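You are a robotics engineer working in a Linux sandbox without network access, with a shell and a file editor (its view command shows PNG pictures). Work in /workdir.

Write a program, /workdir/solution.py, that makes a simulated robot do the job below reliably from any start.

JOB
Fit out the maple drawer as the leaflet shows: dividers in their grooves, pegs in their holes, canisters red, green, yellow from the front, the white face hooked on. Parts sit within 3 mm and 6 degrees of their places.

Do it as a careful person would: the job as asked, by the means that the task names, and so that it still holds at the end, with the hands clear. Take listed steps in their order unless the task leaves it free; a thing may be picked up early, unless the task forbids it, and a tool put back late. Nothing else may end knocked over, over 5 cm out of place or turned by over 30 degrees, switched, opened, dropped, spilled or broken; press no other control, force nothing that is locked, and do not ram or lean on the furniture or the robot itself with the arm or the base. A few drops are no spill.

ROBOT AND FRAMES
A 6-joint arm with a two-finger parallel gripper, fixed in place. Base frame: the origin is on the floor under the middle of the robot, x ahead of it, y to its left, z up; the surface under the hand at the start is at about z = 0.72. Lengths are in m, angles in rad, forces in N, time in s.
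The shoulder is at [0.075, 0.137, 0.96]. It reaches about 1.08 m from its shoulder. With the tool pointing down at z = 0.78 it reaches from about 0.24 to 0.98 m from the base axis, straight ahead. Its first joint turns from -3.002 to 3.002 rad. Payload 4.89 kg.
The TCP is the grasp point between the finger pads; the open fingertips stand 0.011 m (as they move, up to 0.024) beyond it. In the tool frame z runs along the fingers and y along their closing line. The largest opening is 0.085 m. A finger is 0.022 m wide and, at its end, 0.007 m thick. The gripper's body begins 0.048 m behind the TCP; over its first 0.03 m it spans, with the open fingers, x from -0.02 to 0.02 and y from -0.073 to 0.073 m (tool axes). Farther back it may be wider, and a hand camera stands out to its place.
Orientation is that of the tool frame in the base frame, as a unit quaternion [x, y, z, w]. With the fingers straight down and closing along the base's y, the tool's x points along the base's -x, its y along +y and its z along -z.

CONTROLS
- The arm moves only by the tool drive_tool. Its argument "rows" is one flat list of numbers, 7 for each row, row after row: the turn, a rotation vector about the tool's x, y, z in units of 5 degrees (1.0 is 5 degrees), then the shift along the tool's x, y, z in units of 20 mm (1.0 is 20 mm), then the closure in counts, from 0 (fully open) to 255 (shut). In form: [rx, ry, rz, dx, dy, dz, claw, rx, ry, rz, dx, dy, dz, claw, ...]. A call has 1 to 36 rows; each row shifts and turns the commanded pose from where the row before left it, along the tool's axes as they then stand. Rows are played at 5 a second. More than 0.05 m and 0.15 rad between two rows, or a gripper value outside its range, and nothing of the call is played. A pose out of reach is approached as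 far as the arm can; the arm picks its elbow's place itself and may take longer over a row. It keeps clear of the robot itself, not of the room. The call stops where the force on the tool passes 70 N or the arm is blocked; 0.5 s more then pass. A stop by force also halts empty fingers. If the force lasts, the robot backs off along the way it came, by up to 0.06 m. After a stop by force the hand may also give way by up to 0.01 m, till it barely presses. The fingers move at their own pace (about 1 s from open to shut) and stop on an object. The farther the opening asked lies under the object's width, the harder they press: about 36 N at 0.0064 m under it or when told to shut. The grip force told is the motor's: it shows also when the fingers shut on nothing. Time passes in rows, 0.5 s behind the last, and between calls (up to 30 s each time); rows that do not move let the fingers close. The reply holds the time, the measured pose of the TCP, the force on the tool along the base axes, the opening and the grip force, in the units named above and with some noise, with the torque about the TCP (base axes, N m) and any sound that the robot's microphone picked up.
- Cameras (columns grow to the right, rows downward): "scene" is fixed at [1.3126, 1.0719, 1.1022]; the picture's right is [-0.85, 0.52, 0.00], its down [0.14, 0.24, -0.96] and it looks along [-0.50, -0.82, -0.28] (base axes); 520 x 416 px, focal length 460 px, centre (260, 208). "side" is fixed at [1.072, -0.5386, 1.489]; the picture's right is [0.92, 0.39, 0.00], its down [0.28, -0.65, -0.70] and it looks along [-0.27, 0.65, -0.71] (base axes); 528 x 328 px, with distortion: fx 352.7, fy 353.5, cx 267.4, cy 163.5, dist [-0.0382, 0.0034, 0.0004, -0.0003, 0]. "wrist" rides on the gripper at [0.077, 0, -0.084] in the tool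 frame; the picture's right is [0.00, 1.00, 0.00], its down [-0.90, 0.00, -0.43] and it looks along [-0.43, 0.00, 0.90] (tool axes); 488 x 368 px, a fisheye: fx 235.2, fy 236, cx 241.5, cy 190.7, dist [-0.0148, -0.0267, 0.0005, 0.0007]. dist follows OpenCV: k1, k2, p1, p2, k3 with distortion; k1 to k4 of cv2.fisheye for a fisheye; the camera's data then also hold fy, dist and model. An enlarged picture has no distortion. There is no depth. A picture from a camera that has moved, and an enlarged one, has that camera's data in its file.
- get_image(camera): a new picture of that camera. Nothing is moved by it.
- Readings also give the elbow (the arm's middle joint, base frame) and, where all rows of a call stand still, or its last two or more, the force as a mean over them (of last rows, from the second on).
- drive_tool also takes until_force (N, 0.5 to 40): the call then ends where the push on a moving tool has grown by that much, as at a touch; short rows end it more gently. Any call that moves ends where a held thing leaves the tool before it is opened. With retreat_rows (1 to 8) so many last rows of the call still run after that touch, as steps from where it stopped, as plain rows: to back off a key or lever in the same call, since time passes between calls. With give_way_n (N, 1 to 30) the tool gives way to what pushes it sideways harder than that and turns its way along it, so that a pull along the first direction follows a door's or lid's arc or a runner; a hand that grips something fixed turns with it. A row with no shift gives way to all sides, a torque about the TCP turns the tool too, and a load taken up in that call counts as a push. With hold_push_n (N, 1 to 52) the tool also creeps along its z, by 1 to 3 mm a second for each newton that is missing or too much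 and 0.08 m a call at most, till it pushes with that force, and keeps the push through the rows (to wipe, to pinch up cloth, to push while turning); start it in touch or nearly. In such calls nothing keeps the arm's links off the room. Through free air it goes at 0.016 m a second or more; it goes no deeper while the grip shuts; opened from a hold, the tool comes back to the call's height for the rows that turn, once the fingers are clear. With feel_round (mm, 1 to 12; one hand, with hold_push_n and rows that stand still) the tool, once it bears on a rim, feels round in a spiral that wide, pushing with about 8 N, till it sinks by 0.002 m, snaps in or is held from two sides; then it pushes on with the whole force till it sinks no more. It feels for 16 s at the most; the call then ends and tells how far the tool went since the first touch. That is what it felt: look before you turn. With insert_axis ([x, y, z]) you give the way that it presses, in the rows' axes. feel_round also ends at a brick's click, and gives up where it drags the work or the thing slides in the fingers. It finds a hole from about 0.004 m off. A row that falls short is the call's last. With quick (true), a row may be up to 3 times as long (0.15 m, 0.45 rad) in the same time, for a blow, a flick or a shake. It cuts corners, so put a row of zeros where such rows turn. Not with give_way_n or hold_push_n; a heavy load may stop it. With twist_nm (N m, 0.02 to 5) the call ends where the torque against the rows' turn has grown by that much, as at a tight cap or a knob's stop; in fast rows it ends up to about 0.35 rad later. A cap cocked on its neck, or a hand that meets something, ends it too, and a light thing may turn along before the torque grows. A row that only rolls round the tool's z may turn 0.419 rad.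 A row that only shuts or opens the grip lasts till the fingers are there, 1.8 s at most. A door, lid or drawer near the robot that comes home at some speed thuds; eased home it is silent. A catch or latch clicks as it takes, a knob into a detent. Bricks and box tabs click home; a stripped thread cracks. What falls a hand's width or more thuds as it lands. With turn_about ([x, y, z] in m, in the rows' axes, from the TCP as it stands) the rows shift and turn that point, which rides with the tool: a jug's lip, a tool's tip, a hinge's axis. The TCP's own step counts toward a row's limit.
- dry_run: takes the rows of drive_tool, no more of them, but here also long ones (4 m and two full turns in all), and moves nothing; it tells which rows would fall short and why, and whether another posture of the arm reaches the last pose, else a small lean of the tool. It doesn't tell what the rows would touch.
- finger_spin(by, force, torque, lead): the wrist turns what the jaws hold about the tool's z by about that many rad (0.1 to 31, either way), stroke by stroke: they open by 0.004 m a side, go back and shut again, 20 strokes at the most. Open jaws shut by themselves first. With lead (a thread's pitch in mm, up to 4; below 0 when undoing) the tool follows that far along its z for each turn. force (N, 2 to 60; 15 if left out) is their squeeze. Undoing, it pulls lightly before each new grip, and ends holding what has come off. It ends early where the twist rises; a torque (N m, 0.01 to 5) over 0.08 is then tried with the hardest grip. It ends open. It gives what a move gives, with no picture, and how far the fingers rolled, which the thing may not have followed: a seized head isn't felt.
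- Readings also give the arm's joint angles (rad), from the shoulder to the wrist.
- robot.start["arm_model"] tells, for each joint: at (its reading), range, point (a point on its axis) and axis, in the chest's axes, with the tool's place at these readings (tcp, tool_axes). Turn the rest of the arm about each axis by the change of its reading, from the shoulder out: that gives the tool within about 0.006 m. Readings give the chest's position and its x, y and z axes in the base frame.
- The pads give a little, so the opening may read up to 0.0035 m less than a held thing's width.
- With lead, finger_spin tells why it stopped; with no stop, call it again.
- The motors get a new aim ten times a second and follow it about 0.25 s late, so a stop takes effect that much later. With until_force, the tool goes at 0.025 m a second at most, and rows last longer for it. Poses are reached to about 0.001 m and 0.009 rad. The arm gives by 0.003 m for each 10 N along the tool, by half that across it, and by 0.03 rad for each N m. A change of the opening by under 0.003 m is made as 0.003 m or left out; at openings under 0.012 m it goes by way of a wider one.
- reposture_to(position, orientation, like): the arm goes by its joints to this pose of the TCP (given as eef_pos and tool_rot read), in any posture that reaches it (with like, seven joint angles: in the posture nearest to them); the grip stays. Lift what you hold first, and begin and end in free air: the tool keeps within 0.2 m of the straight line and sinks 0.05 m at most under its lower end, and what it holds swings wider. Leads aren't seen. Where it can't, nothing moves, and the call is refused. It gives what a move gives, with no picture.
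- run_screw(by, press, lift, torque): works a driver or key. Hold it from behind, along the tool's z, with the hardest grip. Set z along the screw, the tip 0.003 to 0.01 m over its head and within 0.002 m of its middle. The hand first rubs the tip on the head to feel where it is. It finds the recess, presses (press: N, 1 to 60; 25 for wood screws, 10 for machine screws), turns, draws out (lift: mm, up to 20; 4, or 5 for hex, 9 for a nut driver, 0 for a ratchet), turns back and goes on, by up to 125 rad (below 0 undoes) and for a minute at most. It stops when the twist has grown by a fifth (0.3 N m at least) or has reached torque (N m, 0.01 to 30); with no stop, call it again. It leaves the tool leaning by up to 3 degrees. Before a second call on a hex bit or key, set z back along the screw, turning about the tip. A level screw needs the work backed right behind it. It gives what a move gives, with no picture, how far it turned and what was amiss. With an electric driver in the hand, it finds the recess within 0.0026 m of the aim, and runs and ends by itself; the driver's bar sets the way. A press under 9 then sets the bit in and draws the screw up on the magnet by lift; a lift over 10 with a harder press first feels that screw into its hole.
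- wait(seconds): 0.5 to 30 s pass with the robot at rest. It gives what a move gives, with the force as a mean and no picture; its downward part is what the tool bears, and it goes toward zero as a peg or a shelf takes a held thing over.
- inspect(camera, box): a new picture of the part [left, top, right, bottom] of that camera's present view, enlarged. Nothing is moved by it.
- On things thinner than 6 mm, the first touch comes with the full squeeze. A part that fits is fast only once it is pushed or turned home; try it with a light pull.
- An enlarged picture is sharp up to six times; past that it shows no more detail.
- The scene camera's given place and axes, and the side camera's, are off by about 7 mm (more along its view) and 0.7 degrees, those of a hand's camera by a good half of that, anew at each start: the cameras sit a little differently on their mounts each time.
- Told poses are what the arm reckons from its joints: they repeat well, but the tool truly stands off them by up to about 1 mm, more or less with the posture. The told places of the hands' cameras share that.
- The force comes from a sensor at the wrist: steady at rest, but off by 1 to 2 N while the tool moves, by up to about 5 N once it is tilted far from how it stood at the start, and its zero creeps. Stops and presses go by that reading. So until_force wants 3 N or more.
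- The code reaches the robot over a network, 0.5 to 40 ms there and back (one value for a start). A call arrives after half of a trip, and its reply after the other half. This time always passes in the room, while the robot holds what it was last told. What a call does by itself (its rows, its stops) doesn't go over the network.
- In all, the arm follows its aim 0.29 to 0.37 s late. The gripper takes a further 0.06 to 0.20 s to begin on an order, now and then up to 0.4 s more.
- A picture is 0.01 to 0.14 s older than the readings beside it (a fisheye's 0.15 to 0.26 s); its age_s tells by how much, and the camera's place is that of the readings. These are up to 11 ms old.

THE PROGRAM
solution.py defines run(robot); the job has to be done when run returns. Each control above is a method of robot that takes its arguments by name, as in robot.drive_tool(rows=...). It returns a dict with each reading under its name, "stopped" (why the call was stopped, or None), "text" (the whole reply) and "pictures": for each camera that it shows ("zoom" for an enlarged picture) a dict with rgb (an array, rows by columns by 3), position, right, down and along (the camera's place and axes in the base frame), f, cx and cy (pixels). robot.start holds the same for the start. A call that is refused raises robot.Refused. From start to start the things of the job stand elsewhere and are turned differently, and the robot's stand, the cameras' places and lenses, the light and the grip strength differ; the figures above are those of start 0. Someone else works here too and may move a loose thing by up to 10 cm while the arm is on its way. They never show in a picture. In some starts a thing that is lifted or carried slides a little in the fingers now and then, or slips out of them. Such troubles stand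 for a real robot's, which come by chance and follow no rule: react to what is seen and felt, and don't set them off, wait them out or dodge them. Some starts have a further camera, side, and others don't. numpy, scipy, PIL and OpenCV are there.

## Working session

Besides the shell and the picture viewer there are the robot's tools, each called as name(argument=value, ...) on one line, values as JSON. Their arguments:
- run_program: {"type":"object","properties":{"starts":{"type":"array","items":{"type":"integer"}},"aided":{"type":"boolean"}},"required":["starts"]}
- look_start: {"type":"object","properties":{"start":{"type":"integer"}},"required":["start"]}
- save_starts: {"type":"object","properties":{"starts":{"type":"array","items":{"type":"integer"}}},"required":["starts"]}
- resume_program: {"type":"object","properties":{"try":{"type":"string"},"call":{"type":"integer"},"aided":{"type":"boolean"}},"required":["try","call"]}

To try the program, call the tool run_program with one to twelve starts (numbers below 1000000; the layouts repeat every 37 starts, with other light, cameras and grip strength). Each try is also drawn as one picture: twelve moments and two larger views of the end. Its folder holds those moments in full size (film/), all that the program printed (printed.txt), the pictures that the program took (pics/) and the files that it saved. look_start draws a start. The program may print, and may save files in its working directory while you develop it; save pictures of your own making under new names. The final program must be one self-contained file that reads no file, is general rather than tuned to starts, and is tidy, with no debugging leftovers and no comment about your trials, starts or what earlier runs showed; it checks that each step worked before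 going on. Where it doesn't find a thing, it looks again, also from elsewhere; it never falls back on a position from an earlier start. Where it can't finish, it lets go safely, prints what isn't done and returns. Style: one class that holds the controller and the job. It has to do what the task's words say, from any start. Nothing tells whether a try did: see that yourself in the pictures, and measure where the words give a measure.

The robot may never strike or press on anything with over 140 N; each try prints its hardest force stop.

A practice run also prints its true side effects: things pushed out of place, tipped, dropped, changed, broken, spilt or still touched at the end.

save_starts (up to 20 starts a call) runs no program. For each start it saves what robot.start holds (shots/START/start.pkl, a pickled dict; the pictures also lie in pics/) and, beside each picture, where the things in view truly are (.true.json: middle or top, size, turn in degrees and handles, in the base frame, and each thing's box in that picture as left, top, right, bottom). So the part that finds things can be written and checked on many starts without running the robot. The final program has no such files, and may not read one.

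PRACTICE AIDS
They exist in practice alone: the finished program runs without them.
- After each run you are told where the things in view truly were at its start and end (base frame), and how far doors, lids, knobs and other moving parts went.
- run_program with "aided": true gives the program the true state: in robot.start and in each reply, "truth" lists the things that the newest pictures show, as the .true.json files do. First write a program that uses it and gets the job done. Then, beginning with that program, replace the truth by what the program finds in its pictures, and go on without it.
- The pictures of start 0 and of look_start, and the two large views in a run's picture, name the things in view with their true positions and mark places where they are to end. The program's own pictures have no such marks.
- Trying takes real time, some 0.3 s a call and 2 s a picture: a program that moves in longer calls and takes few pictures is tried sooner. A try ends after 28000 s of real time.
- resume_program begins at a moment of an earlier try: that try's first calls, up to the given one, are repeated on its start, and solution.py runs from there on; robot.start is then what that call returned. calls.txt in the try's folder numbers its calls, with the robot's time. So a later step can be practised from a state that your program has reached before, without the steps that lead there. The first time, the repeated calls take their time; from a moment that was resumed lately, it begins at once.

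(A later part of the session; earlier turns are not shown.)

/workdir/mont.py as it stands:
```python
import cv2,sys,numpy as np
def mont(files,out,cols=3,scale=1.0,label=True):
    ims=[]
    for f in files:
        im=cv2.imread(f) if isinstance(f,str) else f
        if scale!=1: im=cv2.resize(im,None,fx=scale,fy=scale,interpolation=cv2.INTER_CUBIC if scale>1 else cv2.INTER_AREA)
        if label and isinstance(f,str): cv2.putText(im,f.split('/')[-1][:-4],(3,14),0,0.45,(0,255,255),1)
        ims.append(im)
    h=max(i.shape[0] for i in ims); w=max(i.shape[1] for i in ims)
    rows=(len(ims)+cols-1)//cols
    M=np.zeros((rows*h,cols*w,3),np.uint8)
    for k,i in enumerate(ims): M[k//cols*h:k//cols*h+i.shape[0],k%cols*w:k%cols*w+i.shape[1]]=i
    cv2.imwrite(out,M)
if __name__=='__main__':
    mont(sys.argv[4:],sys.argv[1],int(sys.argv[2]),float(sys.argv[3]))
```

```bash
cd /workdir && sed -n 1,420p src/b_class.py
```

```text
class DrawerFitter:
    """The robot's controller and the job."""

    LEAFLET_BOXES = ((((-2, -210, 0), (3, 210, 303)), frame(94, 0, 0, pitch=-30.4)),
                     (((-96, -170, 0), (60, 170, 4)), frame()),
                     (((-96, -115, 0), (-20, 115, 170)), frame()))
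    DRAWER_BOXES = (((-112, -162, 0), (-100, 162, RIM)), ((100, -162, 0), (112, 162, RIM)),
                    ((-112, -162, 0), (112, -150, RIM)), ((-112, 150, 0), (112, 162, RIM)))
    RACK_BOX = ((-52, -96, 0), (52, 96, 20))
    BLOCK_BOX = ((-40, -78, 0), (40, 78, 16))
    REST_BOX = ((-120, -30, -6), (120, 36, 20))

    def __init__(self, robot):
        self.robot = robot
        start = robot.start
        self.read(start)
        self.claw = 0.0
        chest = rigid(1000 * np.array(start["chest position"]), np.array(start["chest axes"]).T)
        arm = start["arm_model"]
        self.base = carried(chest, 1000 * np.array(arm["point"][0]))
        self.fisheye = start["pictures"]["wrist"]
        tool = rigid(self.tool[:3, 3], chest[:3, :3] @ np.array(arm["tool_axes"]).T)
        self.mount = inv(tool) @ self.camera_pose(self.fisheye)
        self.aim, self.readings = tool, 1
        self.lens = np.eye(4)
        self.drawer = self.leaflet = self.leaflet_home = None
        self.drawer_model, self.leaflet_model = drawer_shape(), leaflet_shape()
        self.holders = {}
        self.held = self.grasp = None
        self.list_parts()

    def list_parts(self):
        """The parts in the leaflet's order.

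        A part's place is its pose in the drawer, its slot the one in its holder,
        and its ledge one in which it can stand on the drawer's rim.
        """
        def part(name, kind, model, size, place, slot=None, ledge=None):
            body = ((-size[0] / 2, -size[1] / 2, 0), (size[0] / 2, size[1] / 2, size[2]))
            return SimpleNamespace(name=name, kind=kind, model=model, size=size, body=body, place=place,
                                   slot=slot, ledge=ledge, pose=None, done=False)

        def divider(name, length, notches, place, slot):
            ledge = frame(0, -156, RIM) if length > 200 else frame(-106, -85, RIM, 90)
            return part(name, "divider", divider_shape(length, notches), (length, 8, 45), place,
                        frame(0, 80 - 40 * slot, 6), ledge)

        self.dividers = [
            divider("long notched divider", 207, SHORT_GROOVES, frame(0, LONG_GROOVES[0], FLOOR), 1),
            divider("first plain divider", 207, (), frame(0, LONG_GROOVES[1], FLOOR), 0),
            divider("second plain divider", 207, (), frame(0, LONG_GROOVES[2], FLOOR), 2),
            divider("back short divider", 122, (), frame(SHORT_GROOVES[0], -92.45, FLOOR, 90), 3),
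            divider("front short divider", 122, (), frame(SHORT_GROOVES[1], -92.45, FLOOR, 90), 4)]
        slots = [frame(x, y, 5.2) for x, y in product((-24, 24), (55, 0, -55))]
        self.pegs = [part(f"peg {number}", "peg", peg_shape(), (16, 16, 66), frame(x, y, BOARD - 11), slot)
                     for number, ((x, y), slot) in enumerate(zip(HOLES[::-1], slots), 1)]
        self.canisters = [part(f"{colour} canister", "canister", canister_shape(colour), (64, 52, 68),
                               frame(x, sum(LONG_GROOVES[1:]) / 2, FLOOR))
                          for colour, x in CANISTER_PLACES.items()]
        self.face = part("white face", "face", face_shape(), (340, 18, 90), frame(121.3, 0, 2.5, -90),
                         ledge=frame(34, 0, RIM, -90))
        self.parts = self.dividers + self.pegs + self.canisters + [self.face]

    # ---------------------------------------------------------------- moving

    def read(self, reply):
        self.tool = rigid(1000 * np.array(reply["eef_pos"]), Rotation.from_quat(reply["tool_rot"]).as_matrix())
        self.force = np.array(reply.get("mean force", reply["contact_force"]))
        self.torque = np.array(reply["torque"])
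        self.opening = 1000 * reply["gripper_width"]
        self.stopped = reply["stopped"]

    def play(self, rows, **options):
        """Plays rows. Tells whether they ran to their end, and raises if the held thing is gone."""
        for first in range(0, len(rows), 36):
            flat = [float(value) for row in rows[first:first + 36] for value in row]
            self.read(self.robot.drive_tool(rows=flat, **options))
            if self.stopped:
                self.aim, self.readings = self.tool, 0
            if self.held and ("left the tool" in (self.stopped or "") or self.opening < 4):
                raise RuntimeError(f"the {self.held.name} slipped out of the fingers")
            if self.stopped:
                return False
        return True

    def drive(self, poses, pace=42.0, still=0, **options):
        """Moves through the poses in straight lines, by at most pace mm a row."""
        rows = []
        for pose in poses:
            distance, angle = apart(self.aim, pose)
            for step in between(self.aim, pose, max(1, int(np.ceil(max(distance / pace, angle / 7.5))))):
                change, self.aim = inv(self.aim) @ step, step
                turn = Rotation.from_matrix(change[:3, :3]).as_rotvec(degrees=True)
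                rows.append([*turn / 5, *change[:3, 3] / 20, self.claw])
        return self.play(rows + [[0] * 6 + [self.claw]] * still, **options)

    def glide(self, poses, pace=42.0):
        """Moves to a pose in free air, where the readings tell what pose the arm is aiming at."""
        if not self.drive(poses, pace, still=2):
            raise RuntimeError(f"the arm was stopped on its way ({self.stopped})")
        distance, angle = apart(self.aim, self.tool)
        self.readings = 1 if distance > 2 or angle > 1 else min(self.readings + 1, 5)
        self.aim = between(self.aim, self.tool, self.readings)[0]

    def press(self, force, rows, **options):
        """Pushes along the fingers with that force."""
        finished = self.drive([], still=rows, hold_push_n=force, **options)
        if finished:
            self.aim = self.aim @ frame(z=(inv(self.aim) @ self.tool)[2, 3] + 0.45 * force)
        return finished

    def aim_fingers(self, opening):
        self.claw = float(np.clip((85.3 - opening) / 0.335, 0, 255))

    def set_fingers(self, opening):
        self.aim_fingers(opening)
        self.play([[0] * 6 + [self.claw]])

    def obstacles(self):
        """All that is known to stand on the table, as (box, pose)."""
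        found = [(((-2000, -2000, -100), (2000, 2000, 0)), frame(z=TABLE)), *self.holders.values()]
        found += [(part.body, part.pose) for part in self.parts if part.pose is not None and part is not self.held]
        if self.drawer is not None:
            found += [(box, self.drawer) for box in self.DRAWER_BOXES]
        return found + self.leaflet_obstacles()

    def leaflet_obstacles(self):
        if self.leaflet is None:
            return []
        return [(box, self.leaflet @ pose) for box, pose in self.LEAFLET_BOXES]

    def hand(self, opening=None):
        """The hand and what it holds, as spheres in the tool frame."""
        if self.held:
            return np.r_[hand_beads(self.opening + 4), moved_beads(inv(self.grasp), box_beads(self.held.body))]
        aimed = 85.3 - 0.335 * self.claw
        return np.r_[hand_beads(aimed), hand_beads(self.opening)] if opening is None else hand_beads(opening)

    def room(self, tool, hand, obstacles):
        """How much room the hand and the arm have at a pose, in mm; far below zero out of reach."""
        arm = arm_beads(self.base, tool)
        if arm is None:
            return -1000.0
        return min(gap(arm, self.leaflet_obstacles()) - 8, gap(moved_beads(tool, hand), obstacles))

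    def within_reach(self, pose):
        """The pose, drawn toward the robot as far as the arm needs it."""
        inward = np.r_[self.base[:2] - pose[:2, 3], 0]
        for distance in range(0, 400, 10):
            nearer = shifted(pose, *distance * inward / np.linalg.norm(inward))
            arm = arm_beads(self.base, nearer)
            if arm is not None and gap(arm, self.leaflet_obstacles()) > 25:
                return nearer
        return pose

    def route(self, start, goal):
        """Poses that lead from start to goal, clear of everything."""
        hand, obstacles = self.hand(), self.obstacles()
        needed = min(10.0, self.room(start, hand, obstacles) - 1, self.room(goal, hand, obstacles) - 1)

        def raised(pose, height):
            return self.within_reach(shifted(pose, z=max(height - pose[2, 3], 0)))

        def is_clear(poses):
            for one, other in zip([start] + poses, poses):
                distance, angle = apart(one, other)
                steps = between(one, other, int(max(distance / 12, angle / 4)) + 1)
                if any(self.room(step, hand, obstacles) < needed for step in steps):
                    return False
            return True

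        def options():
            yield [goal]
            lowest = min(start[2, 3], goal[2, 3])
            for height in lowest + np.array([25, 55, 90, 130, 190, 280]):
                first, last = raised(start, height), raised(goal, height)
                yield from ([first, goal], [last, goal], [first, last, goal])
            hub = frame(*(start if self.drawer is None else self.drawer)[:2, 3]) @ DOWN
            for height in (930, 1000, 1100):
                yield [raised(start, height), raised(hub, height), raised(goal, height), goal]

        if arm_beads(self.base, goal) is not None:
            needed = max(needed, -5.0)
            for poses in options():
                if is_clear(poses):
                    return poses
        raise RuntimeError("there is no clear way for the arm")

    def travel(self, goal, then=()):
        self.glide(self.route(self.aim, goal) + list(then))

    # --------------------------------------------------------------- looking

    @staticmethod
    def camera_pose(picture):
        axes = np.column_stack([picture["right"], picture["down"], picture["along"]])
        return rigid(1000 * np.array(picture["position"]), axes)

    def look(self, points):
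        """An enlarged picture from the wrist that takes in these points."""
        eye = self.fisheye
        centre, size = np.array([eye["cx"], eye["cy"]]), np.array(eye["rgb"].shape[1::-1])
        angles = np.linspace(1e-6, 1.4, 300)
        radii = eye["f"] * angles * (1 + eye["dist"][0] * angles ** 2 + eye["dist"][1] * angles ** 4)

        def bent(flat, source, target):
            length = np.linalg.norm(flat, axis=1, keepdims=True) + 1e-9
            return flat / length * np.interp(length, source, target)

        seen = carried(inv(self.tool @ self.mount @ self.lens), points)
        flat = np.clip(seen[:, :2] / np.maximum(seen[:, 2:], 10), -1.5, 1.5)
        low, high = flat.min(0), flat.max(0)
        wanted = bent(np.array(corners((low, high))), np.tan(angles), radii) + centre
        first, last = np.sort(wanted, 0)[1:3]
        for margin in range(0, 200, 3):
            box = np.array([np.clip(first - margin, 0, size - 24), np.clip(last + margin, 24, size)]).round()
            shown = bent(np.array(corners(box)) - centre, radii, np.tan(angles))
            middle, half = (shown.min(0) + shown.max(0)) / 2, np.ptp(shown, axis=0).max() / 2
            if (box[1] - box[0] >= 24).all() and (middle - half <= low).all() and (middle + half >= high).all():
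                break
        picture = self.robot.inspect(camera="wrist", box=[int(side) for side in box.ravel()])["pictures"]["zoom"]
        told = self.camera_pose(picture)
        self.tool = told @ inv(self.mount)
        return SimpleNamespace(
            image=cv2.GaussianBlur(picture["rgb"].astype(np.float32), (0, 0), 0.6), focal=picture["f"],
            centre=np.array([picture["cx"], picture["cy"]]) - 0.5, told=told, camera=told @ self.lens,
            tool=self.tool, opening=self.opening + (5 if self.held else 0))

    def look_round(self, pose, x, y, z):
        """A picture of a box that stands on this pose."""
        return self.look(carried(pose, corners(((-x, -y, 0), (x, y, z)))))

    def view_from(self, target, distance, yaw=0.0, tilt=0.0):
        """Takes the camera to that distance from a point, with the open fingers out of the way."""
        eye = self.mount[:3, 3] + distance * np.array([-np.sin(0.22), 0, np.cos(0.22)])
        turned = frame(yaw=yaw, pitch=-tilt) @ DOWN
        self.aim_fingers(85)
        self.travel(self.within_reach(shifted(turned, *(np.asarray(target) - carried(turned, eye)))))

    def blockers(self, seen):
        """What may hide parts of the thing that is looked at."""
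        found = [(part.model.boxes, self.pose_of(part)) for part in self.parts
                 if part is not seen and (part.done or part is self.held)]
        return found if seen is None else found + [(self.drawer_model.boxes, self.drawer)]

    def pose_of(self, part):
        return self.tool @ inv(self.grasp) if part is self.held else part.pose

    # ------------------------------------------------------------- the survey

    def survey(self):
        """Finds the drawer and the leaflet, and with the drawer, how the camera sits on the wrist."""
        self.drive([shifted(self.aim, z=max(0, TABLE + 460 - self.aim[2, 3]))])
        for x, y in ((640, 150), (640, -150), (560, 400), (480, 100)):
            self.travel(frame(x, y, TABLE + 540, pitch=12) @ DOWN)
            below = frame(x + 110, y, TABLE)
            view = self.look_round(below, 300, 330, 0)
            score, pose = scan(view, self.drawer_model, below, 240, 180)[0]
            found = fit([view], self.drawer_model, pose, (10, 10, 10, 0.5, 0.5, 2), reaches=(6, 4, 2, 1))
            if found.quality > 0.65:
                break
        else:
            raise RuntimeError("the drawer was not found")
        self.drawer = frame(*pose[:2, 3], TABLE, heading(found.pose))
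        views = [self.look_round(self.drawer, 130, 180, RIM)]
        overview = self.look(carried(self.drawer, corners(((-480, -330, 0), (-200, 300, 0))) + corners(((-440, -330, 265), (-330, 300, 265)))))
        self.find_leaflet([overview])
        middle, ahead = carried(self.drawer, (0, 0, RIM)), heading(self.drawer)
        for distance, yaw, tilt in ((250, 80, -6), (230, 0, -14), (250, -80, -6)):
            self.view_from(middle, distance, ahead + yaw, tilt)
            views.append(self.look_round(self.drawer, 116, 166, RIM))
        self.calibrate(views)
        overview.camera = overview.told @ self.lens
        self.find_leaflet([overview])
        self.leaflet_home = self.leaflet

    def calibrate(self, views):
        marks, seen = np.array(corners(((-100, -150, BOARD), (100, 150, RIM)))), []
        for view in views:
            pose = scan(view, self.drawer_model, self.drawer, 25, 3, count=1)[0][1]
            found = fit([view], self.drawer_model, pose, (8, 8, 8, 1, 1, 1), reaches=(8, 5, 3, 1.5, 0.7))
            if found.quality > 0.6:
                seen.append((view, carried(inv(view.camera) @ found.pose, marks)))
        if len(seen) < 3:
            raise RuntimeError("the drawer was not seen clearly")

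        def misses(values):
            drawer = carried(self.drawer @ frame(*values[:2], yaw=values[2]), marks)
            errors = [carried(view.told @ twist(values[3:]), points) - drawer for view, points in seen]
            return np.r_[np.ravel(errors), values[3:] / np.repeat([4, 0.007], 3)]

        values = least_squares(misses, np.zeros(9), x_scale=[1] * 6 + [0.002] * 3).x
        for view in views:
            view.camera = view.told @ twist(values[3:])
        found = fit([view for view, _ in seen], self.drawer_model, self.drawer @ frame(*values[:2], yaw=values[2]),
                    (3, 3, 0.3, 0.03, 0.03, 0.5), reaches=(2, 1, 0.5, 0.5), lens_spread=(2, 2, 2, 0.2, 0.2, 0.2))
        if found.quality < 0.6:
            raise RuntimeError("the views of the drawer don't agree")
        self.drawer, self.lens = found.pose, twist(values[3:]) @ found.lens

    def find_leaflet(self, views):
        around = self.drawer @ frame(-330, -10) if self.leaflet is None else self.leaflet
        options = []
        for _, pose in scan(views[0], self.leaflet_model, around, 170 if self.leaflet is None else 110, 25):
            spread = (10, 10, 0.3, 0.05, 0.05, 3)
            pose = fit(views, self.leaflet_model, pose, spread, reaches=(8, 4)).pose
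            pose = slide(views, self.leaflet_model, pose, 1, 90)
            options.append(fit(views, self.leaflet_model, pose, spread, reaches=(8, 4, 2)))
        best = max(options, key=lambda found: found.quality)
        self.leaflet = levelled(best.pose)
        return best.quality

    # ------------------------------------------------------ finding the parts

    def search(self, model, around, reach, turns, judge):
        """Looks for a thing near a pose, from one place after another, till judge accepts a find."""
        bearing = np.degrees(np.arctan2(*(around[:3, 3] - self.base)[1::-1]))
        for distance, yaw, x, y in ((330, 0, 0, 0), (280, 50, 30, 60), (280, -50, -30, -60), (420, 0, -80, 0)):
            self.view_from(carried(around, (x, y, 60)), distance, bearing + yaw)
            view = self.look_round(around, reach + 60, reach + 60, 0)
            found = judge(view, scan(view, model, around, reach, turns))
            if found is not None:
                return found
        return None

    def find_in_holder(self, part):
        """Finds the rack or the block by the parts that still stand in it."""
        parts = [other for other in self.parts if other.kind == part.kind and other.slot is not None]
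        box = self.RACK_BOX if part.kind == "divider" else self.BLOCK_BOX
        (x0, y0, _), (x1, y1, top) = box
        edges = rectangle(x0, x1, y0, y1, top) if part.kind == "peg" else []
        model = joined([(other.model, other.slot) for other in parts], *edges)
        known = self.holders.get(part.kind)
        around = known[1] if known else self.drawer @ frame(40 if part.kind == "divider" else -150, -350)
        pose = self.search(model, around, 130, 90, lambda _, found: found[0][1] if found[0][0] > 0.25 else None)
        if pose is None:
            raise RuntimeError(f"the {part.name} was not found")
        self.holders[part.kind] = box, pose
        for other in parts:
            other.pose = pose @ other.slot

    def measure(self, view, part, pose, spread=(5, 5, 0.2, 0.05, 0.05, 4)):
        """Fits a part that stands about at that pose."""
        blockers = self.blockers(part)
        if part.kind in ("divider", "face"):
            pose = fit([view], part.model, pose, spread, reaches=(3, 1.5), blockers=blockers).pose
            pose = slide([view], part.model, pose, 0, 20, blockers)
        return fit([view], part.model, pose, spread, reaches=(3, 2, 1, 0.5), blockers=blockers)

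    def find_loose(self, part):
        """Finds a canister or the face, and notes where the others of them stand."""
        def best_in(view, thing, found):
            if found[0][0] < 0.2:
                return None
            fits = [(score, self.measure(view, thing, pose)) for score, pose in found]
            score, best = max(fits, key=lambda item: item[0] * item[1].quality)
            return best.pose if best.quality > 0.45 else None

        def stand(thing):
            return shifted(around, z=6 if thing is self.face else 0)

        def judge(view, found):
            for other in self.canisters + [self.face]:
                if other is not part and not other.done:
                    pose = best_in(view, other, scan(view, other.model, stand(other), 230, 90))
                    self.note(other, other.pose if pose is None else pose)
            if found[0][0] < 0.2:
                return None
            near = self.look_round(found[0][1], part.size[0] / 2 + 25, part.size[1] / 2 + 35, part.size[2])
            return best_in(near, part, scan(near, part.model, found[0][1], 25, 180 if part is self.face else 90))

        around = self.drawer @ frame(-40, 330)
        pose = self.search(part.model, stand(part), 230, 90, judge)
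        if pose is None:
            raise RuntimeError(f"the {part.name} was not found")
        self.note(part, pose)

    def note(self, part, pose):
        part.pose = None if pose is None else levelled(pose)
        if part is self.face and pose is not None:
            self.holders["face"] = self.REST_BOX, part.pose

    def locate(self, part):
        if part.slot is not None:
            self.find_in_holder(part)
        else:
            self.find_loose(part)

    # ------------------------------------------------------- taking them up

    def grips(self, part):
        """Ways to hold a part for putting it in: (cost, tool pose in its frame, opening)."""
        top = part.size[2]
        if part.kind == "divider":
            offsets = (0, -14) if len(part.model.creases) > 2 else (0, -15, -30) if part.size[0] > 200 else (-22,)
            return [(tilt - x / 10, grip_at(x - 12 * np.sin(np.radians(tilt)), top - 4 + tilt / 4, tilt), 24)
                    for x in offsets for tilt in (0, 5, 10, 15)]
        if part.kind == "peg":
            return [(abs(yaw) / 30, grip_at(0, top - 3, 0, yaw - heading(part.pose)), 32)
                    for yaw in (0, 30, -30, 60, -60)]
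        if part.kind == "face":
            return [(tilt, grip_at(0, top + 7, tilt), 40) for tilt in (0, 5, 10)]
        return [(abs(tilt) + abs((heading(part.pose) + yaw + 180) % 360 - 180) / 30,
                 grip_at(-12 * np.sin(np.radians(tilt)), top + 0.5 + abs(tilt) / 5, tilt, yaw), 72)
                for yaw in (0, 180) for tilt in (0, 10, -10, 20, -20, 30, -30)]

    def hover_over(self, part, grip):
        """From where the fingers go down to a grip."""
        return shifted(part.pose @ grip @ frame(z=-30), z=16)

    def choose(self, part, grips, placed):
        """The cheapest grip that leaves room where the part is taken, and if placed, where it goes."""
        obstacles = [item for item in self.obstacles() if item[1] is not part.pose]
        best = None
        for cost, grip, opening in sorted(grips, key=lambda option: option[0]):
            if best and cost > best[0]:
                break
            hand, tool = hand_beads(opening), part.pose @ grip
```

```bash
cd /workdir && sed -n 420,650p src/b_class.py; cat src/z_dev.py; cat build.py; cat lg.sh; cat ov.py; cat lay.py
```

```text
            hand, tool = hand_beads(opening), part.pose @ grip
            poses = [tool, shifted(tool, z=12), self.hover_over(part, grip)]
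            if min(self.room(pose, hand, obstacles) for pose in poses) < 2:
                continue
            if placed and self.placing(part, grip) is None:
                continue
            cost += max(0, 35 - gap(arm_beads(self.base, tool), self.leaflet_obstacles())) / 2
            if best is None or cost < best[0]:
                best = cost, grip, opening
        return best and best[1:]

    def take(self, part, grips, placed=True):
        """Looks at a part from just above it and takes it. Tells whether it was where it was thought."""
        for _ in range(3):
            choice = self.choose(part, grips(part), placed)
            if choice is None:
                raise RuntimeError(f"there is no room to grip the {part.name}")
            grip, opening = choice
            self.aim_fingers(opening)
            self.travel(self.hover_over(part, grip))
            view = self.look_round(part.pose, part.size[0] / 2 + 14, part.size[1] / 2 + 14, part.size[2])
            guess = scan(view, part.model, part.pose, 10, 0 if part.kind == "peg" else 5, count=1)[0][1]
            found = self.measure(view, part, guess)
            if found.quality < 0.5:
                part.pose = None
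                return False
            pose = levelled(found.pose) if part.kind != "peg" else shifted(part.pose, *(found.pose - part.pose)[:3, 3])
            distance, angle = apart(part.pose, pose)
            part.pose = pose
            if distance < 6 and angle < 4:
                break
        above = self.hover_over(part, grip)
        self.drive([above] + between(above, part.pose @ grip, 3)[:1])
        if not self.drive([part.pose @ grip], pace=5, until_force=5):
            self.drive([above])
            raise RuntimeError(f"the fingers met something beside the {part.name}")
        self.set_fingers(0)
        if abs(self.opening - part.size[1] + 1) > 2.5 and placed or self.opening < 6:
            self.set_fingers(opening)
            self.drive([above])
            part.pose = None
            return False
        felt = (inv(part.pose) @ self.tool)[:3, 3] - grip[:3, 3]
        felt -= (felt @ grip[:3, 1]) * grip[:3, 1]
        self.held, self.grasp, part.slot = part, shifted(grip, *felt), None
        self.glide([shifted(self.aim, z=16), self.within_reach(shifted(self.aim, z=self.lift_for(part)))], pace=22)
        return True

    @staticmethod
    def lift_for(part):
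        return 20 if part.kind == "canister" else 35

    # ------------------------------------------------------- putting them in

    def stages(self, part):
        """Heights over its place at which a part has to pass something, highest first."""
        if part.kind == "divider":
            return (RIM - FLOOR,) if part.size[0] > 200 else (RIM - FLOOR, 45, 22.5)
        return {"peg": (11,), "canister": (RIM - FLOOR - 4, 42), "face": (19,)}[part.kind]

    def over_place(self, part, way, height, out=0.0):
        """A part's pose at a height over its place. way is a turn, and a lean about the front rim."""
        turn, lean = way
        hinge = frame(112, 0, RIM, pitch=-lean) @ frame(out - 112, 0, height - RIM)
        return self.drawer @ hinge @ part.place @ frame(yaw=turn)

    def release_height(self, part, grip, way):
        """How high over its place the face is let go, so that the fingers stay off the rim."""
        if part is not self.face:
            return 0.0
        return RIM + 2 - (part.place[2, 3] + grip[2, 3] - 24) + 25 * np.sin(np.radians(way[1]))

    def placing(self, part, grip):
        """The way in which a part that is held so can be put in, if there is one."""
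        turns = {"peg": [-heading(grip @ DOWN)], "canister": [0, 180]}.get(part.kind, [0])
        ways = [(turn, lean) for lean in ((0, 3, 5, 7, 9) if part is self.face else (0,)) for turn in turns]
        ways.sort(key=lambda way: (way[1], (self.over_place(part, way, 0) @ grip)[0, 0]))
        obstacles = [item for item in self.obstacles() if item[1] is not part.pose]
        hand = hand_beads(part.size[1] + 8)
        for way in ways:
            heights = (self.release_height(part, grip, way), self.stages(part)[0] + 14)
            poses = [self.over_place(part, way, height, out=9 * (part is self.face)) @ grip for height in heights]
            if min(self.room(pose, hand, obstacles) for pose in poses) > 0:
                return way
        return None

    def level(self, part):
        """Presses the held part on the rim, which sets it level and tells how deep it is held."""
        self.travel(self.drawer @ part.ledge @ self.grasp @ frame(z=-25))
        self.track_drawer()
        stand = self.drawer @ part.ledge
        self.drive([stand @ self.grasp @ frame(z=-18)])
        free = self.force
        self.press(13, 14)
        held, pads = self.pose_of(part), frame(*self.grasp[:3, 3])
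        grasp = pads @ frame(pitch=-np.degrees(np.arcsin(held[2, 0]))) @ inv(pads) @ self.grasp
        height = (self.tool @ inv(grasp))[2, 3] - stand[2, 3] + 0.5
        bore = self.force[2] - free[2] > 6 and -12 < height < 25
        if bore:
            self.grasp = shifted(grasp, z=height)
        self.glide([shifted(self.aim, z=20)])
        return bore

    def track_drawer(self):
        """Notes where the drawer shows from here: it is loose, and gives way to a push."""
        view = self.look(carried(self.tool, corners(((0, -115, 60), (150, 115, 60)))))
        blockers = self.blockers(None)
        found = fit([view], self.drawer_model, self.drawer, (2, 2, 0, 0, 0, 0.4), reaches=(3, 1.5, 0.7, 0.5),
                    blockers=blockers)
        if found.quality < 0.6:
            raise RuntimeError("the drawer is not where it was")
        self.drawer = found.pose

    def sight(self, part):
        """Looks at the held part and the drawer together. Tells how far the part was off in the hand."""
        length, width, top = part.size
        held = self.pose_of(part)
        if part.ledge is not None:
            end = max(-length / 2 - 10, -137)
            points = carried(held, corners(((end, -18, top), (self.grasp[0, 3], 18, top))) + [(end, 0, 0)])
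        else:
            points = carried(held, corners(((-length / 2 - 14, -width / 2 - 14, -8), (length / 2, width / 2 + 14, top))))
        view = self.look(points)
        before = view.tool @ inv(self.grasp)
        pads = before @ frame(*self.grasp[:3, 3])
        if part.ledge is not None:
            spread = (3, 0.5, 0.02, 0.01, 0.01, 0.02)
            pose = fit([view], part.model, before, spread, reaches=(2, 1), pivot=pads).pose
            pose = slide([view], part.model, pose, 0, 9)
        else:
            spread, pads = (0.7, 0.5, 4, 0.03, 2, 0 if part.kind == "peg" else 0.05), view.tool
            pose = slide([view], part.model, before @ frame(z=-8), 2, 12)
        found = fit([view], part.model, pose, spread, reaches=(2, 1, 0.5, 0.5), pivot=pads)
        if found.quality > 0.35:
            self.grasp = inv(found.pose) @ view.tool
        self.track_drawer()
        return apart(before, found.pose)[0]

    def pressed(self, free):
        """Whether the held part bears on something, against the readings in free air."""
        return self.force[2] - free[2] > 2.0

    def wiggle(self, pose, radius):
        """Circles outward round a pose and comes back to it."""
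        angles = np.arange(1, 8 * int(np.ceil(radius / 0.7)) + 1) * np.pi / 4
        sizes = np.minimum(radius, 0.6 + radius * angles / angles[-1])
        path = [shifted(pose, size * np.cos(angle), size * np.sin(angle)) for size, angle in zip(sizes, angles)]
        self.drive(path + [pose], still=3)

    def put_in(self, part):
        """Lowers the held part into its place and lets go. Tells whether it went in."""
        way = self.placing(part, self.grasp)
        if way is None:
            raise RuntimeError(f"there is no room to put the {part.name} in")
        out = 8.0 if part is self.face else 0.0
        hover = self.stages(part)[0] + {"divider": 6, "peg": 6, "canister": 9, "face": 12}[part.kind]
        clear = hover if part is self.face else max(hover, RIM - part.place[2, 3] + 14)

        def tool_at(height, out=0.0):
            return self.over_place(part, way, height, out) @ self.grasp

        for attempt in range(4):
            if part.ledge is not None and not self.level(part):
                continue
            self.travel(tool_at(clear, out))
            self.sight(part)
            self.glide([tool_at(hover, out)])
            if clear > hover + 20 or apart(self.tool, tool_at(hover, out))[0] > 1.5:
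                self.sight(part)
            if out:
                self.drive([tool_at(hover - 3)], pace=3, still=3)
            free = self.force
            if self.pass_stages(part, tool_at, free, 1.4 + 0.7 * attempt):
                lowest = self.release_height(part, self.grasp, way)
                self.drive([tool_at(lowest - (0 if out else 3))], pace=5, still=2, until_force=14)
                if self.tool[2, 3] - tool_at(lowest)[2, 3] < min(self.stages(part)[-1] / 2.5, 10):
                    self.let_go(part, self.over_place(part, (way[0], 0), 0), tool_at(max(hover, 45)))
                    return True
            self.glide([tool_at(hover), tool_at(clear + 10, out)], pace=12)
        return False

    def pass_stages(self, part, tool_at, free, radius):
        """Goes a little past each narrow place, and feels for the way where the part bears on an edge."""
        for height in self.stages(part):
            self.drive([tool_at(height + 2.5), tool_at(height - 3)], pace=7, still=3)
            if self.pressed(free):
                self.wiggle(tool_at(height - 3), radius)
                self.drive([tool_at(height - 4.5)], still=3)
                if self.pressed(free):
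                    return False
        return True

    def let_go(self, part, pose, above):
        self.held, part.pose = None, pose
        self.set_fingers(self.opening + 9)
        self.glide([above], pace=30)

    def is_seated(self, part):
        """Looks whether a part sits at its place."""
        return True

    def fit_part(self, part):
        for _ in range(5):
            try:
                if self.held is None:
                    if part.pose is None:
                        self.locate(part)
                    if not self.take(part, self.grips):
                        continue
                if self.put_in(part) and self.is_seated(part):
                    part.done = True
                    return
                raise RuntimeError("did not go in")
            except RuntimeError as trouble:
                print(f"{part.name}: {trouble}")
                raise

    def run(self):
        self.survey()
        for part in self.parts:
            if not part.done:
                self.fit_part(part)
        self.drive([self.within_reach(shifted(self.aim, z=120))])


def run(robot):
    DrawerFitter(robot).run()


# ======== development hooks ========
import pickle, time, traceback
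LOG = []; STATES = {}; RESUME = None
def _show(P):
    e = Rotation.from_matrix(P[:3, :3]).as_euler('ZYX', degrees=True); return '(%.2f %.2f %.2f|%.2f %.2f %.2f)' % (*P[:3, 3], *e)
def _slim(v):
    return {k: x for k, x in vars(v).items() if k != 'image'}
_fit = fit
def fit(views, model, pose, spread, **k):
    r = _fit(views, model, pose, spread, **k)
    LOG.append(dict(kind='fit', views=[_slim(v) for v in views], model=vars(model), pose=pose, spread=spread, k=k, out=r.pose, quality=r.quality))
    if VERBOSE: print('    fit', model.colour, [v.n for v in views], 'q%.2f' % r.quality, _show(r.pose), 'd', _show(inv(pose) @ r.pose))
    return r
_scan = scan
def scan(view, model, around, reach, turns, count=3):
    r = _scan(view, model, around, reach, turns, count)
    LOG.append(dict(kind='scan', views=[_slim(view)], model=vars(model), pose=around, reach=reach, turns=turns, out=r[0][1], all=r))
    if VERBOSE: print('    scan', model.colour, view.n, [round(s, 2) for s, _ in r], _show(r[0][1]))
    return r
VERBOSE = True
class Spy:
    def __init__(s, robot): s.robot, s.start, s.Refused, s.n, s.t, s.truth = robot, robot.start, robot.Refused, 0, robot.start['time'], robot.start.get('truth')
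    def __getattr__(s, name):
        def call(**k):
            r = getattr(s.robot, name)(**k); s.n += 1; s.t = r.get('time', s.t)
            if r.get('truth'): s.truth = r['truth']
            if name == 'inspect': s.pic = r['pictures']['zoom']
            elif 'eef_pos' in r:
                print('  #%d t%.1f %s%s' % (s.n, s.t, name if name != 'drive_tool' else '%dr' % (len(k['rows']) // 7), ''.join(' %s=%s' % i for i in k.items() if i[0] != 'rows')), np.round(np.array(r['eef_pos']) * 1000, 1), 'F', r.get('mean force', r['contact_force']), 'T', r['torque'], 'w%.1f' % (1000 * r['gripper_width']), (r['stopped'] or '')[:70], *[l for l in r['text'].split('\n') if 'sound' in l or 'heard' in l or 'felt' in l])
            return r
        return call
def _wrap(name):
    f = getattr(DrawerFitter, name)
    def g(self, *a, **k):
        if name == 'fit_part':
            STATES[self.robot.n] = pickle.dumps({k: v for k, v in vars(self).items() if k != 'robot'}); print('STATE', self.robot.n)
        print('>', name, *[x.name for x in a if hasattr(x, 'name')], 't%.0f' % self.robot.t); r = f(self, *a, **k)
        if name in ('sight', 'level'): print('  grasp', _show(self.grasp @ DOWN), 'drawer', _show(self.drawer), r, 'held', _show(self.pose_of(self.held)))
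        if name == 'sight' and self.robot.truth:
            t = min(self.robot.truth, key=lambda t: np.linalg.norm(1000 * np.array(t['centre']) - self.tool[:3, 3])); print('  TRUTH', t['name'], t['centre'], t['yaw'], t['tilt'], t['foot_top_z'])
        if name == 'survey': print('  drawer', _show(self.drawer), 'lens', _show(self.lens), 'leaflet', _show(self.leaflet), 'mount', _show(self.mount))
        if name == 'take' and r: print('  grasp', _show(self.grasp @ DOWN))
        return r
    setattr(DrawerFitter, name, g)
for _n in ('survey', 'locate', 'take', 'put_in', 'sight', 'wiggle', 'level', 'fit_part', 'is_seated', 'let_go', 'bring_nearer', 'move_leaflet', 'recover'):
    if hasattr(DrawerFitter, _n): _wrap(_n)
_look = DrawerFitter.look
PICS = {}
def _look2(self, *a, **k):
    v = _look(self, *a, **k); v.n = self.robot.n; PICS[v.n] = cv2.imencode('.png', self.robot.pic['rgb'])[1]; return v
DrawerFitter.look = _look2
def run(robot):
    spy = Spy(robot); t = time.time()
    if RESUME:
        job = DrawerFitter.__new__(DrawerFitter); vars(job).update(pickle.loads(__import__('zlib').decompress(__import__('base64').b64decode(RESUME[1])))); job.robot = spy; spy.n = RESUME[0]; DrawerFitter.survey = lambda s: None
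    else:
        job = DrawerFitter(spy); job.fisheye = {**job.fisheye, 'rgb': np.zeros_like(job.fisheye['rgb'][:, :, :1])}
    try:
        PLAN(job)
    except Exception:
        traceback.print_exc(file=__import__('sys').stdout)
    pickle.dump((LOG, PICS), open('log.pkl', 'wb')); pickle.dump(STATES, open('states.pkl', 'wb'))
    print('\n' * 30 + 'END t%.0f real %.0f done' % (spy.t, time.time() - t), ''.join('x' if p.done else '-' for p in job.parts))
import sys,pickle,zlib,base64
"""build.py [dev|planX.py] [RUN CALL]"""
src=open('/workdir/src/a_geometry.py').read()+open('/workdir/src/b_class.py').read()
if len(sys.argv)>1:
    src+=open('/workdir/src/z_dev.py').read()+('\ndef PLAN(job): job.run()\n' if sys.argv[1]=='dev' else '\n'+open(sys.argv[1]).read())
if len(sys.argv)>2:
    st=pickle.load(open(f'/workdir/runs/{sys.argv[2]}/states.pkl','rb'))[int(sys.argv[3])]
    src+='\nRESUME = (%s, %r)\n'%(sys.argv[3],base64.b64encode(zlib.compress(st)))
open('/workdir/solution.py','w').write(src); compile(src,'solution.py','exec')
#!/bin/bash
# lg.sh RUN [from] [to] : compact log
grep -v '^$' runs/$1/printed.txt | grep -v '^    \(fit\|scan\)' | sed -e 's/stopped in row \([0-9]*\): the force on the tool changed.*/STOP row \1/' -e 's/  */ /g' | cut -c1-190 | sed -n "${2:-1},${3:-1000}p"
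"""ov.py RUN n1 n2 ... : draws the last fit of each model on these pictures"""
from devlib import *
def loadrun(run):
    LOG,PICS=pickle.load(open(f'/workdir/runs/{run}/log.pkl','rb'))
    def view(d): return SimpleNamespace(image=cv2.GaussianBlur(cv2.imdecode(PICS[d['n']],1).astype(np.float32),(0,0),.6),**d)
    return LOG,PICS,view
if __name__=='__main__':
    LOG,PICS,view=loadrun(sys.argv[1]); ims=[]; ns=[int(a) for a in sys.argv[2:]] or list(PICS); k=1.3 if len(ns)<7 else .9 if len(ns)<17 else .6
    for n in ns:
        last={}
        for e in LOG:
            for d in e['views']:
                if d['n']==n: last[e['model']['colour'],len(e['model']['marks'])]=(d,e)
        im=cv2.resize(cv2.imdecode(PICS[n],1)[:,:,::-1].copy(),None,fx=k,fy=k,interpolation=cv2.INTER_CUBIC if k>1 else cv2.INTER_AREA)
        for d,e in last.values(): im=draw(view(d),[(SimpleNamespace(**e['model']),e['out'],e.get('k',{}).get('blockers',()))],k,im)
        cv2.putText(im,str(n),(3,16),0,.6,(0,255,255),2); ims.append(im)
    mont(ims,'/workdir/view/a.png',min(len(ns),3 if len(ns)<7 else 4 if len(ns)<17 else 6))
from devlib import *
import glob
def things(i):
    T={}
    for f in sorted(glob.glob(f'/workdir/shots/{i}/pics/*.true.json')):
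        for t in json.load(open(f))['things']: T[(t['name'],tuple(t['centre']))]=t
    return list(T.values())
def layout(i):
    L={}
    for t in things(i): L.setdefault(t['name'],[]).append((np.array(t['centre'])*1000,t['yaw'],t['size']))
    return L
if __name__=='__main__':
  for i in range(37):
    L=layout(i); o='%2d'%i
    for n,k in (('maple drawer box','D'),('leaflet','L'),('white drawer face','F'),('red canister','r'),('green canister','g'),('yellow canister','y')):
        if n in L:
            c,y,s=L[n][0]; o+=' %s(%3.0f,%4.0f,%4.0f)'%(k,c[0],c[1],y)+('%4.0f'%np.hypot(c[0]-60,c[1]) if k in 'rgyF' else '')
        else: o+=' %s ?'%k
    P=np.mean([c for c,_,_ in L.get('walnut cup peg',[])],0); R=[c for n in L if 'divider' in n and 'rack' not in n for c,_,_ in L[n]]; R=np.mean(R,0)
    print(o,'P(%3.0f,%4.0f) R(%3.0f,%4.0f)'%(*P[:2],*R[:2]))
  print({n for i in range(37) for n in layout(i)})
```

```bash
cd /workdir && python3 lay.py; ls runs; ls shots/18 shots/18/pics; cat devlib.py
```

```text
 0 D ? L(501, 190,  87) F(730, 500, 177) 836 r(799, 600,  86) 952 g(691, 625,  79) 888 y(906, 640,  80)1061 P(697,-130) R(886,-122)
 1 D ? L(458, 150,  92) F(750, 513, 171) 860 r(769, 640,  71) 955 g(639, 636,  85) 860 y(915, 622,   3)1057 P(672,-130) R(856, -62)
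 2 D ? L(566,  35,  92) F(831, 328,-173) 838 r(874, 489,  94) 950 g(777, 444, 111) 843 y(964, 437, 104)1004 P(732,-284) R(914,-206)
 3 D ? L(523, 167,  87) F(848, 315, 173) 849 r(867, 468,  79) 933 g(690, 490, 107) 798 y(997, 457, -92)1043 P(698,-225) R(934,-216)
 4 D ? L(431, 240,  86) F(750, 457,-170) 828 r(767, 571, 123) 909 g(626, 599, 101) 824 y(898, 594,  94)1027 P(596,-127) R(800,-130)
 5 D ? L ? F(728, 343, 174) 751 r(768, 434,  88) 830 g(637, 474, 150) 747 y(897, 454, 151) 952 P(640,-249) R(829,-257)
 6 D ? L(476,  45,  88) F(780, 309, 179) 784 r(821, 475, 113) 897 g(642, 423, -41) 719 y(963, 402,  68) 988 P(679,-192) R(857,-226)
 7 D ? L ? F(722, 377,-167) 762 r(713, 539,  71) 847 g(474, 507, -66) 655 y(825, 514,  76) 922 P(552,-165) R(749,-183)
 8 D ? L(464, 182,  90) F(732, 476, 179) 824 r(764, 604,  78) 928 g(541, 554,  90) 734 y(920, 581,-154)1038 P(635,-134) R(824, -99)
 9 D ? L(495, 181,  82) F(832, 476,-168) 907 r(812, 639,  72) 987 g(708, 622,  78) 898 y(917, 625, -57)1061 P(713,-136) R(903, -51)
10 D ? L(564, -20,  95) F(841, 331,-173) 848 r(856, 496,  96) 938 g(688, 450,  83) 773 y(975, 441, 175)1016 P(753,-205) R(934,-210)
11 D ? L(519, 120,  91) F(823, 366,-178) 846 r(876, 476,-119) 945 g(686, 479,  82) 788 y(987, 490,  76)1049 P(694,-208) R(927,-251)
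12 D ? L ? F(765, 361, 174) 792 r(754, 471, -86) 839 g(583, 471,  69) 704 y(853, 491, 146) 933 P(623,-265) R(801,-219)
13 D ? L(509, 204,  98) F(783, 492, 179) 875 r(818, 591,  46) 961 g(667, 603,  64) 856 y(912, 581,  82)1031 P(706,-100) R(892, -60)
14 D ? L(502, 111,  89) F(822, 414,-173) 867 r(809, 543,  68) 925 g(683, 529, 104) 817 y(944, 528,  61)1030 P(637,-212) R(873,-204)
15 D ? L ? F(734, 440, 176) 805 r(761, 597,  84) 921 g(596, 568,  87) 781 y(929, 586,  92)1048 P(650,-148) R(852,-174)
16 D ? L(506, 181,  99) F(769, 483,-180) 858 r(812, 569,  76) 943 g(628, 585, 106) 815 y(941, 588,  85)1059 P(674,-169) R(886,-109)
17 D ? L ? F(674, 447,-178) 759 r(728, 597,  54) 896 g(492, 615, -47) 752 y(847, 542, 105) 956 P(570,-106) R(785, -78)
18 D ? L(374,  37,  91) F(732, 325, 174) 746 r(723, 454, 137) 804 g(614, 485,-146) 736 y(836, 493, 136) 919 P(563,-245) R(798,-255)
19 D ? L(545,  32,  93) F(777, 345, 178) 796 r(862, 459, 102) 924 g(700, 495,  82) 809 y(989, 477, -69)1044 P(717,-205) R(911,-210)
20 D ? L ? F(820, 411,-174) 864 r(815, 565,  90) 943 g(689, 557,  40) 840 y(913, 568, 109)1025 P(698, -95) R(891,-173)
21 D ? L(458, 102,  86) F(723, 387, 179) 768 r(759, 493,  58) 855 g(601, 499, -80) 736 y(926, 469,  87) 985 P(636,-219) R(807,-184)
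22 D ? L ? F(733, 460, 178) 815 r(799, 575,  89) 936 g(630, 555,  56) 796 y(891, 556,  75)1000 P(662,-117) R(903,-143)
23 D ? L(502,  18,  97) F(776, 342,-168) 793 r(804, 486, 130) 889 g(704, 492,  98) 810 y(911, 473,  69) 974 P(706,-228) R(882,-239)
24 D ? L(473,  65,  87) F(797, 322, 175) 804 r(820, 420,  92) 868 g(649, 477,  54) 758 y(936, 429, 124) 975 P(655,-233) R(891,-209)
25 D ? L(425, 213,  87) F(735, 390,-180) 780 r(769, 487,  80) 860 g(577, 493, -10) 714 y(910, 501,  72) 987 P(570,-206) R(820,-226)
26 D ? L(417,  76,  94) F(735, 351, 175) 761 r(721, 475,  -6) 814 g(507, 460,-180) 641 y(860, 462,-151) 924 P(590,-173) R(783,-162)
27 D ? L ? F(746, 525,-175) 864 r(752, 684,  92) 973 g(595, 634,  67) 830 y(849, 646, 104)1020 P(630, -55) R(803, -46)
28 D ? L ? F(747, 479, 180) 838 r(751, 571,  83) 896 g(541, 569, -83) 745 y(866, 576,  70) 991 P(662,-188) R(857,-173)
29 D ? L(476, 120,  93) F(783, 407, 178) 830 r(774, 496,  85) 869 g(662, 516,-135) 793 y(888, 550,  86) 994 P(684,-177) R(912,-149)
30 D ? L ? F(734, 475,-168) 825 r(757, 637, 120) 944 g(596, 595, 107) 801 y(856, 590,-112) 991 P(558,  -2) R(830, -77)
31 D ? L(365, 292,  90) F(712, 539,-172) 846 r(704, 665,  77) 926 g(575, 654, -24) 832 y(825, 652, 145)1005 P(571,   8) R(764, -69)
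32 D ? L(465, 144,  84) F(746, 474, 168) 834 r(768, 598,  -1) 927 g(640, 609,-131) 841 y(861, 628, 130)1018 P(651,-127) R(817, -88)
33 D ? L(392, 229,  98) F(708, 406,-175) 765 r(721, 529, 152) 847 g(589, 569,  67) 777 y(853, 550,  77) 965 P(520, -98) R(761,-152)
34 D ? L(545, 153,  94) F(862, 347,-179) 874 r(865, 521, 105) 959 g(777, 454, -12) 849 y(996, 494,  74)1058 P(646,-167) R(932,-191)
35 D ? L(421,  33,  87) F(678, 340, 174) 705 r(717, 446, 103) 794 g(551, 454, -85) 669 y(857, 458,  95) 919 P(597,-233) R(791,-240)
36 D ? L(471, 218,  91) F(815, 483, 175) 896 r(812, 622,  94) 976 g(702, 606, 112) 883 y(917, 615,  68)1055 P(641, -56) R(877,-101)
{'long notched divider', 'long plain divider', 'red canister', 'peg block', 'short notched divider', 'white drawer face', 'green canister', 'yellow canister', 'white tube bulb', 'walnut cup peg', 'leaflet'}
002_start1
004_start0
005_start0
006_start0
007_start0
007_start34
007_start37
007_start7
008_start0
009_start0
010_start18
011_start18
012_start18
013_start18
014_start18
015_start18
016_start18
017_start18
shots/18:
pics
start.pkl

shots/18/pics:
000_scene.json
000_scene.png
000_scene.true.json
000_side.json
000_side.png
000_side.true.json
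000_wrist.json
000_wrist.png
000_wrist.true.json
import pickle,json,time,sys,cv2,numpy as np
exec(open('/workdir/src/a_geometry.py').read())
from mont import mont
np.set_printoptions(precision=2,suppress=True,linewidth=160)
MOUNT=rigid((77,0,-84),np.array([[0,1,0],[-.902,0,-.431],[-.431,0,.902]]).T)
def mkview(p,lens=np.eye(4),opening=85,mount=MOUNT):
    told=rigid(np.array(p['position'])*1000,np.column_stack([p['right'],p['down'],p['along']]))
    return SimpleNamespace(image=cv2.GaussianBlur(p['rgb'].astype(np.float32),(0,0),.6),focal=p['f'],centre=np.array([p['cx'],p['cy']])-.5,camera=told@lens,tool=told@inv(mount),opening=opening)
def show(P): 
    e=Rotation.from_matrix(P[:3,:3]).as_euler('ZYX',degrees=True); return '(%.2f %.2f %.2f | %.2f %.2f %.2f)'%(*P[:3,3],*e)
def draw(view,items,k=1.5,im=None):
    """items: (model,pose,blockers)"""
    if im is None: im=cv2.resize(np.clip(view.image,0,255).astype(np.uint8)[:,:,::-1].copy(),None,fx=k,fy=k,interpolation=cv2.INTER_CUBIC)
    for model,pose,bl in items:
        h=match(view,model,pose,.5,bl) if len(model.cloud)+len(model.borders) else None
        if h is None:
            for a,b in pixels(view,carried(inv(view.camera)@pose,model.marks)): cv2.line(im,tuple(int(z) for z in (a+.5)*k),tuple(int(z) for z in (b+.5)*k),(0,255,255),1,cv2.LINE_AA)
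            continue
        for a,b,c,s in zip(h.places,h.offsets,h.trust,h.scale): cv2.circle(im,tuple(int(round(z*8)) for z in (a+.5)*k-.5),9,(255,0,0) if c<.3 else (0,220,0) if abs(b)<max(1,.3*s) else (0,0,255),-1,cv2.LINE_AA,3)
    return im
```

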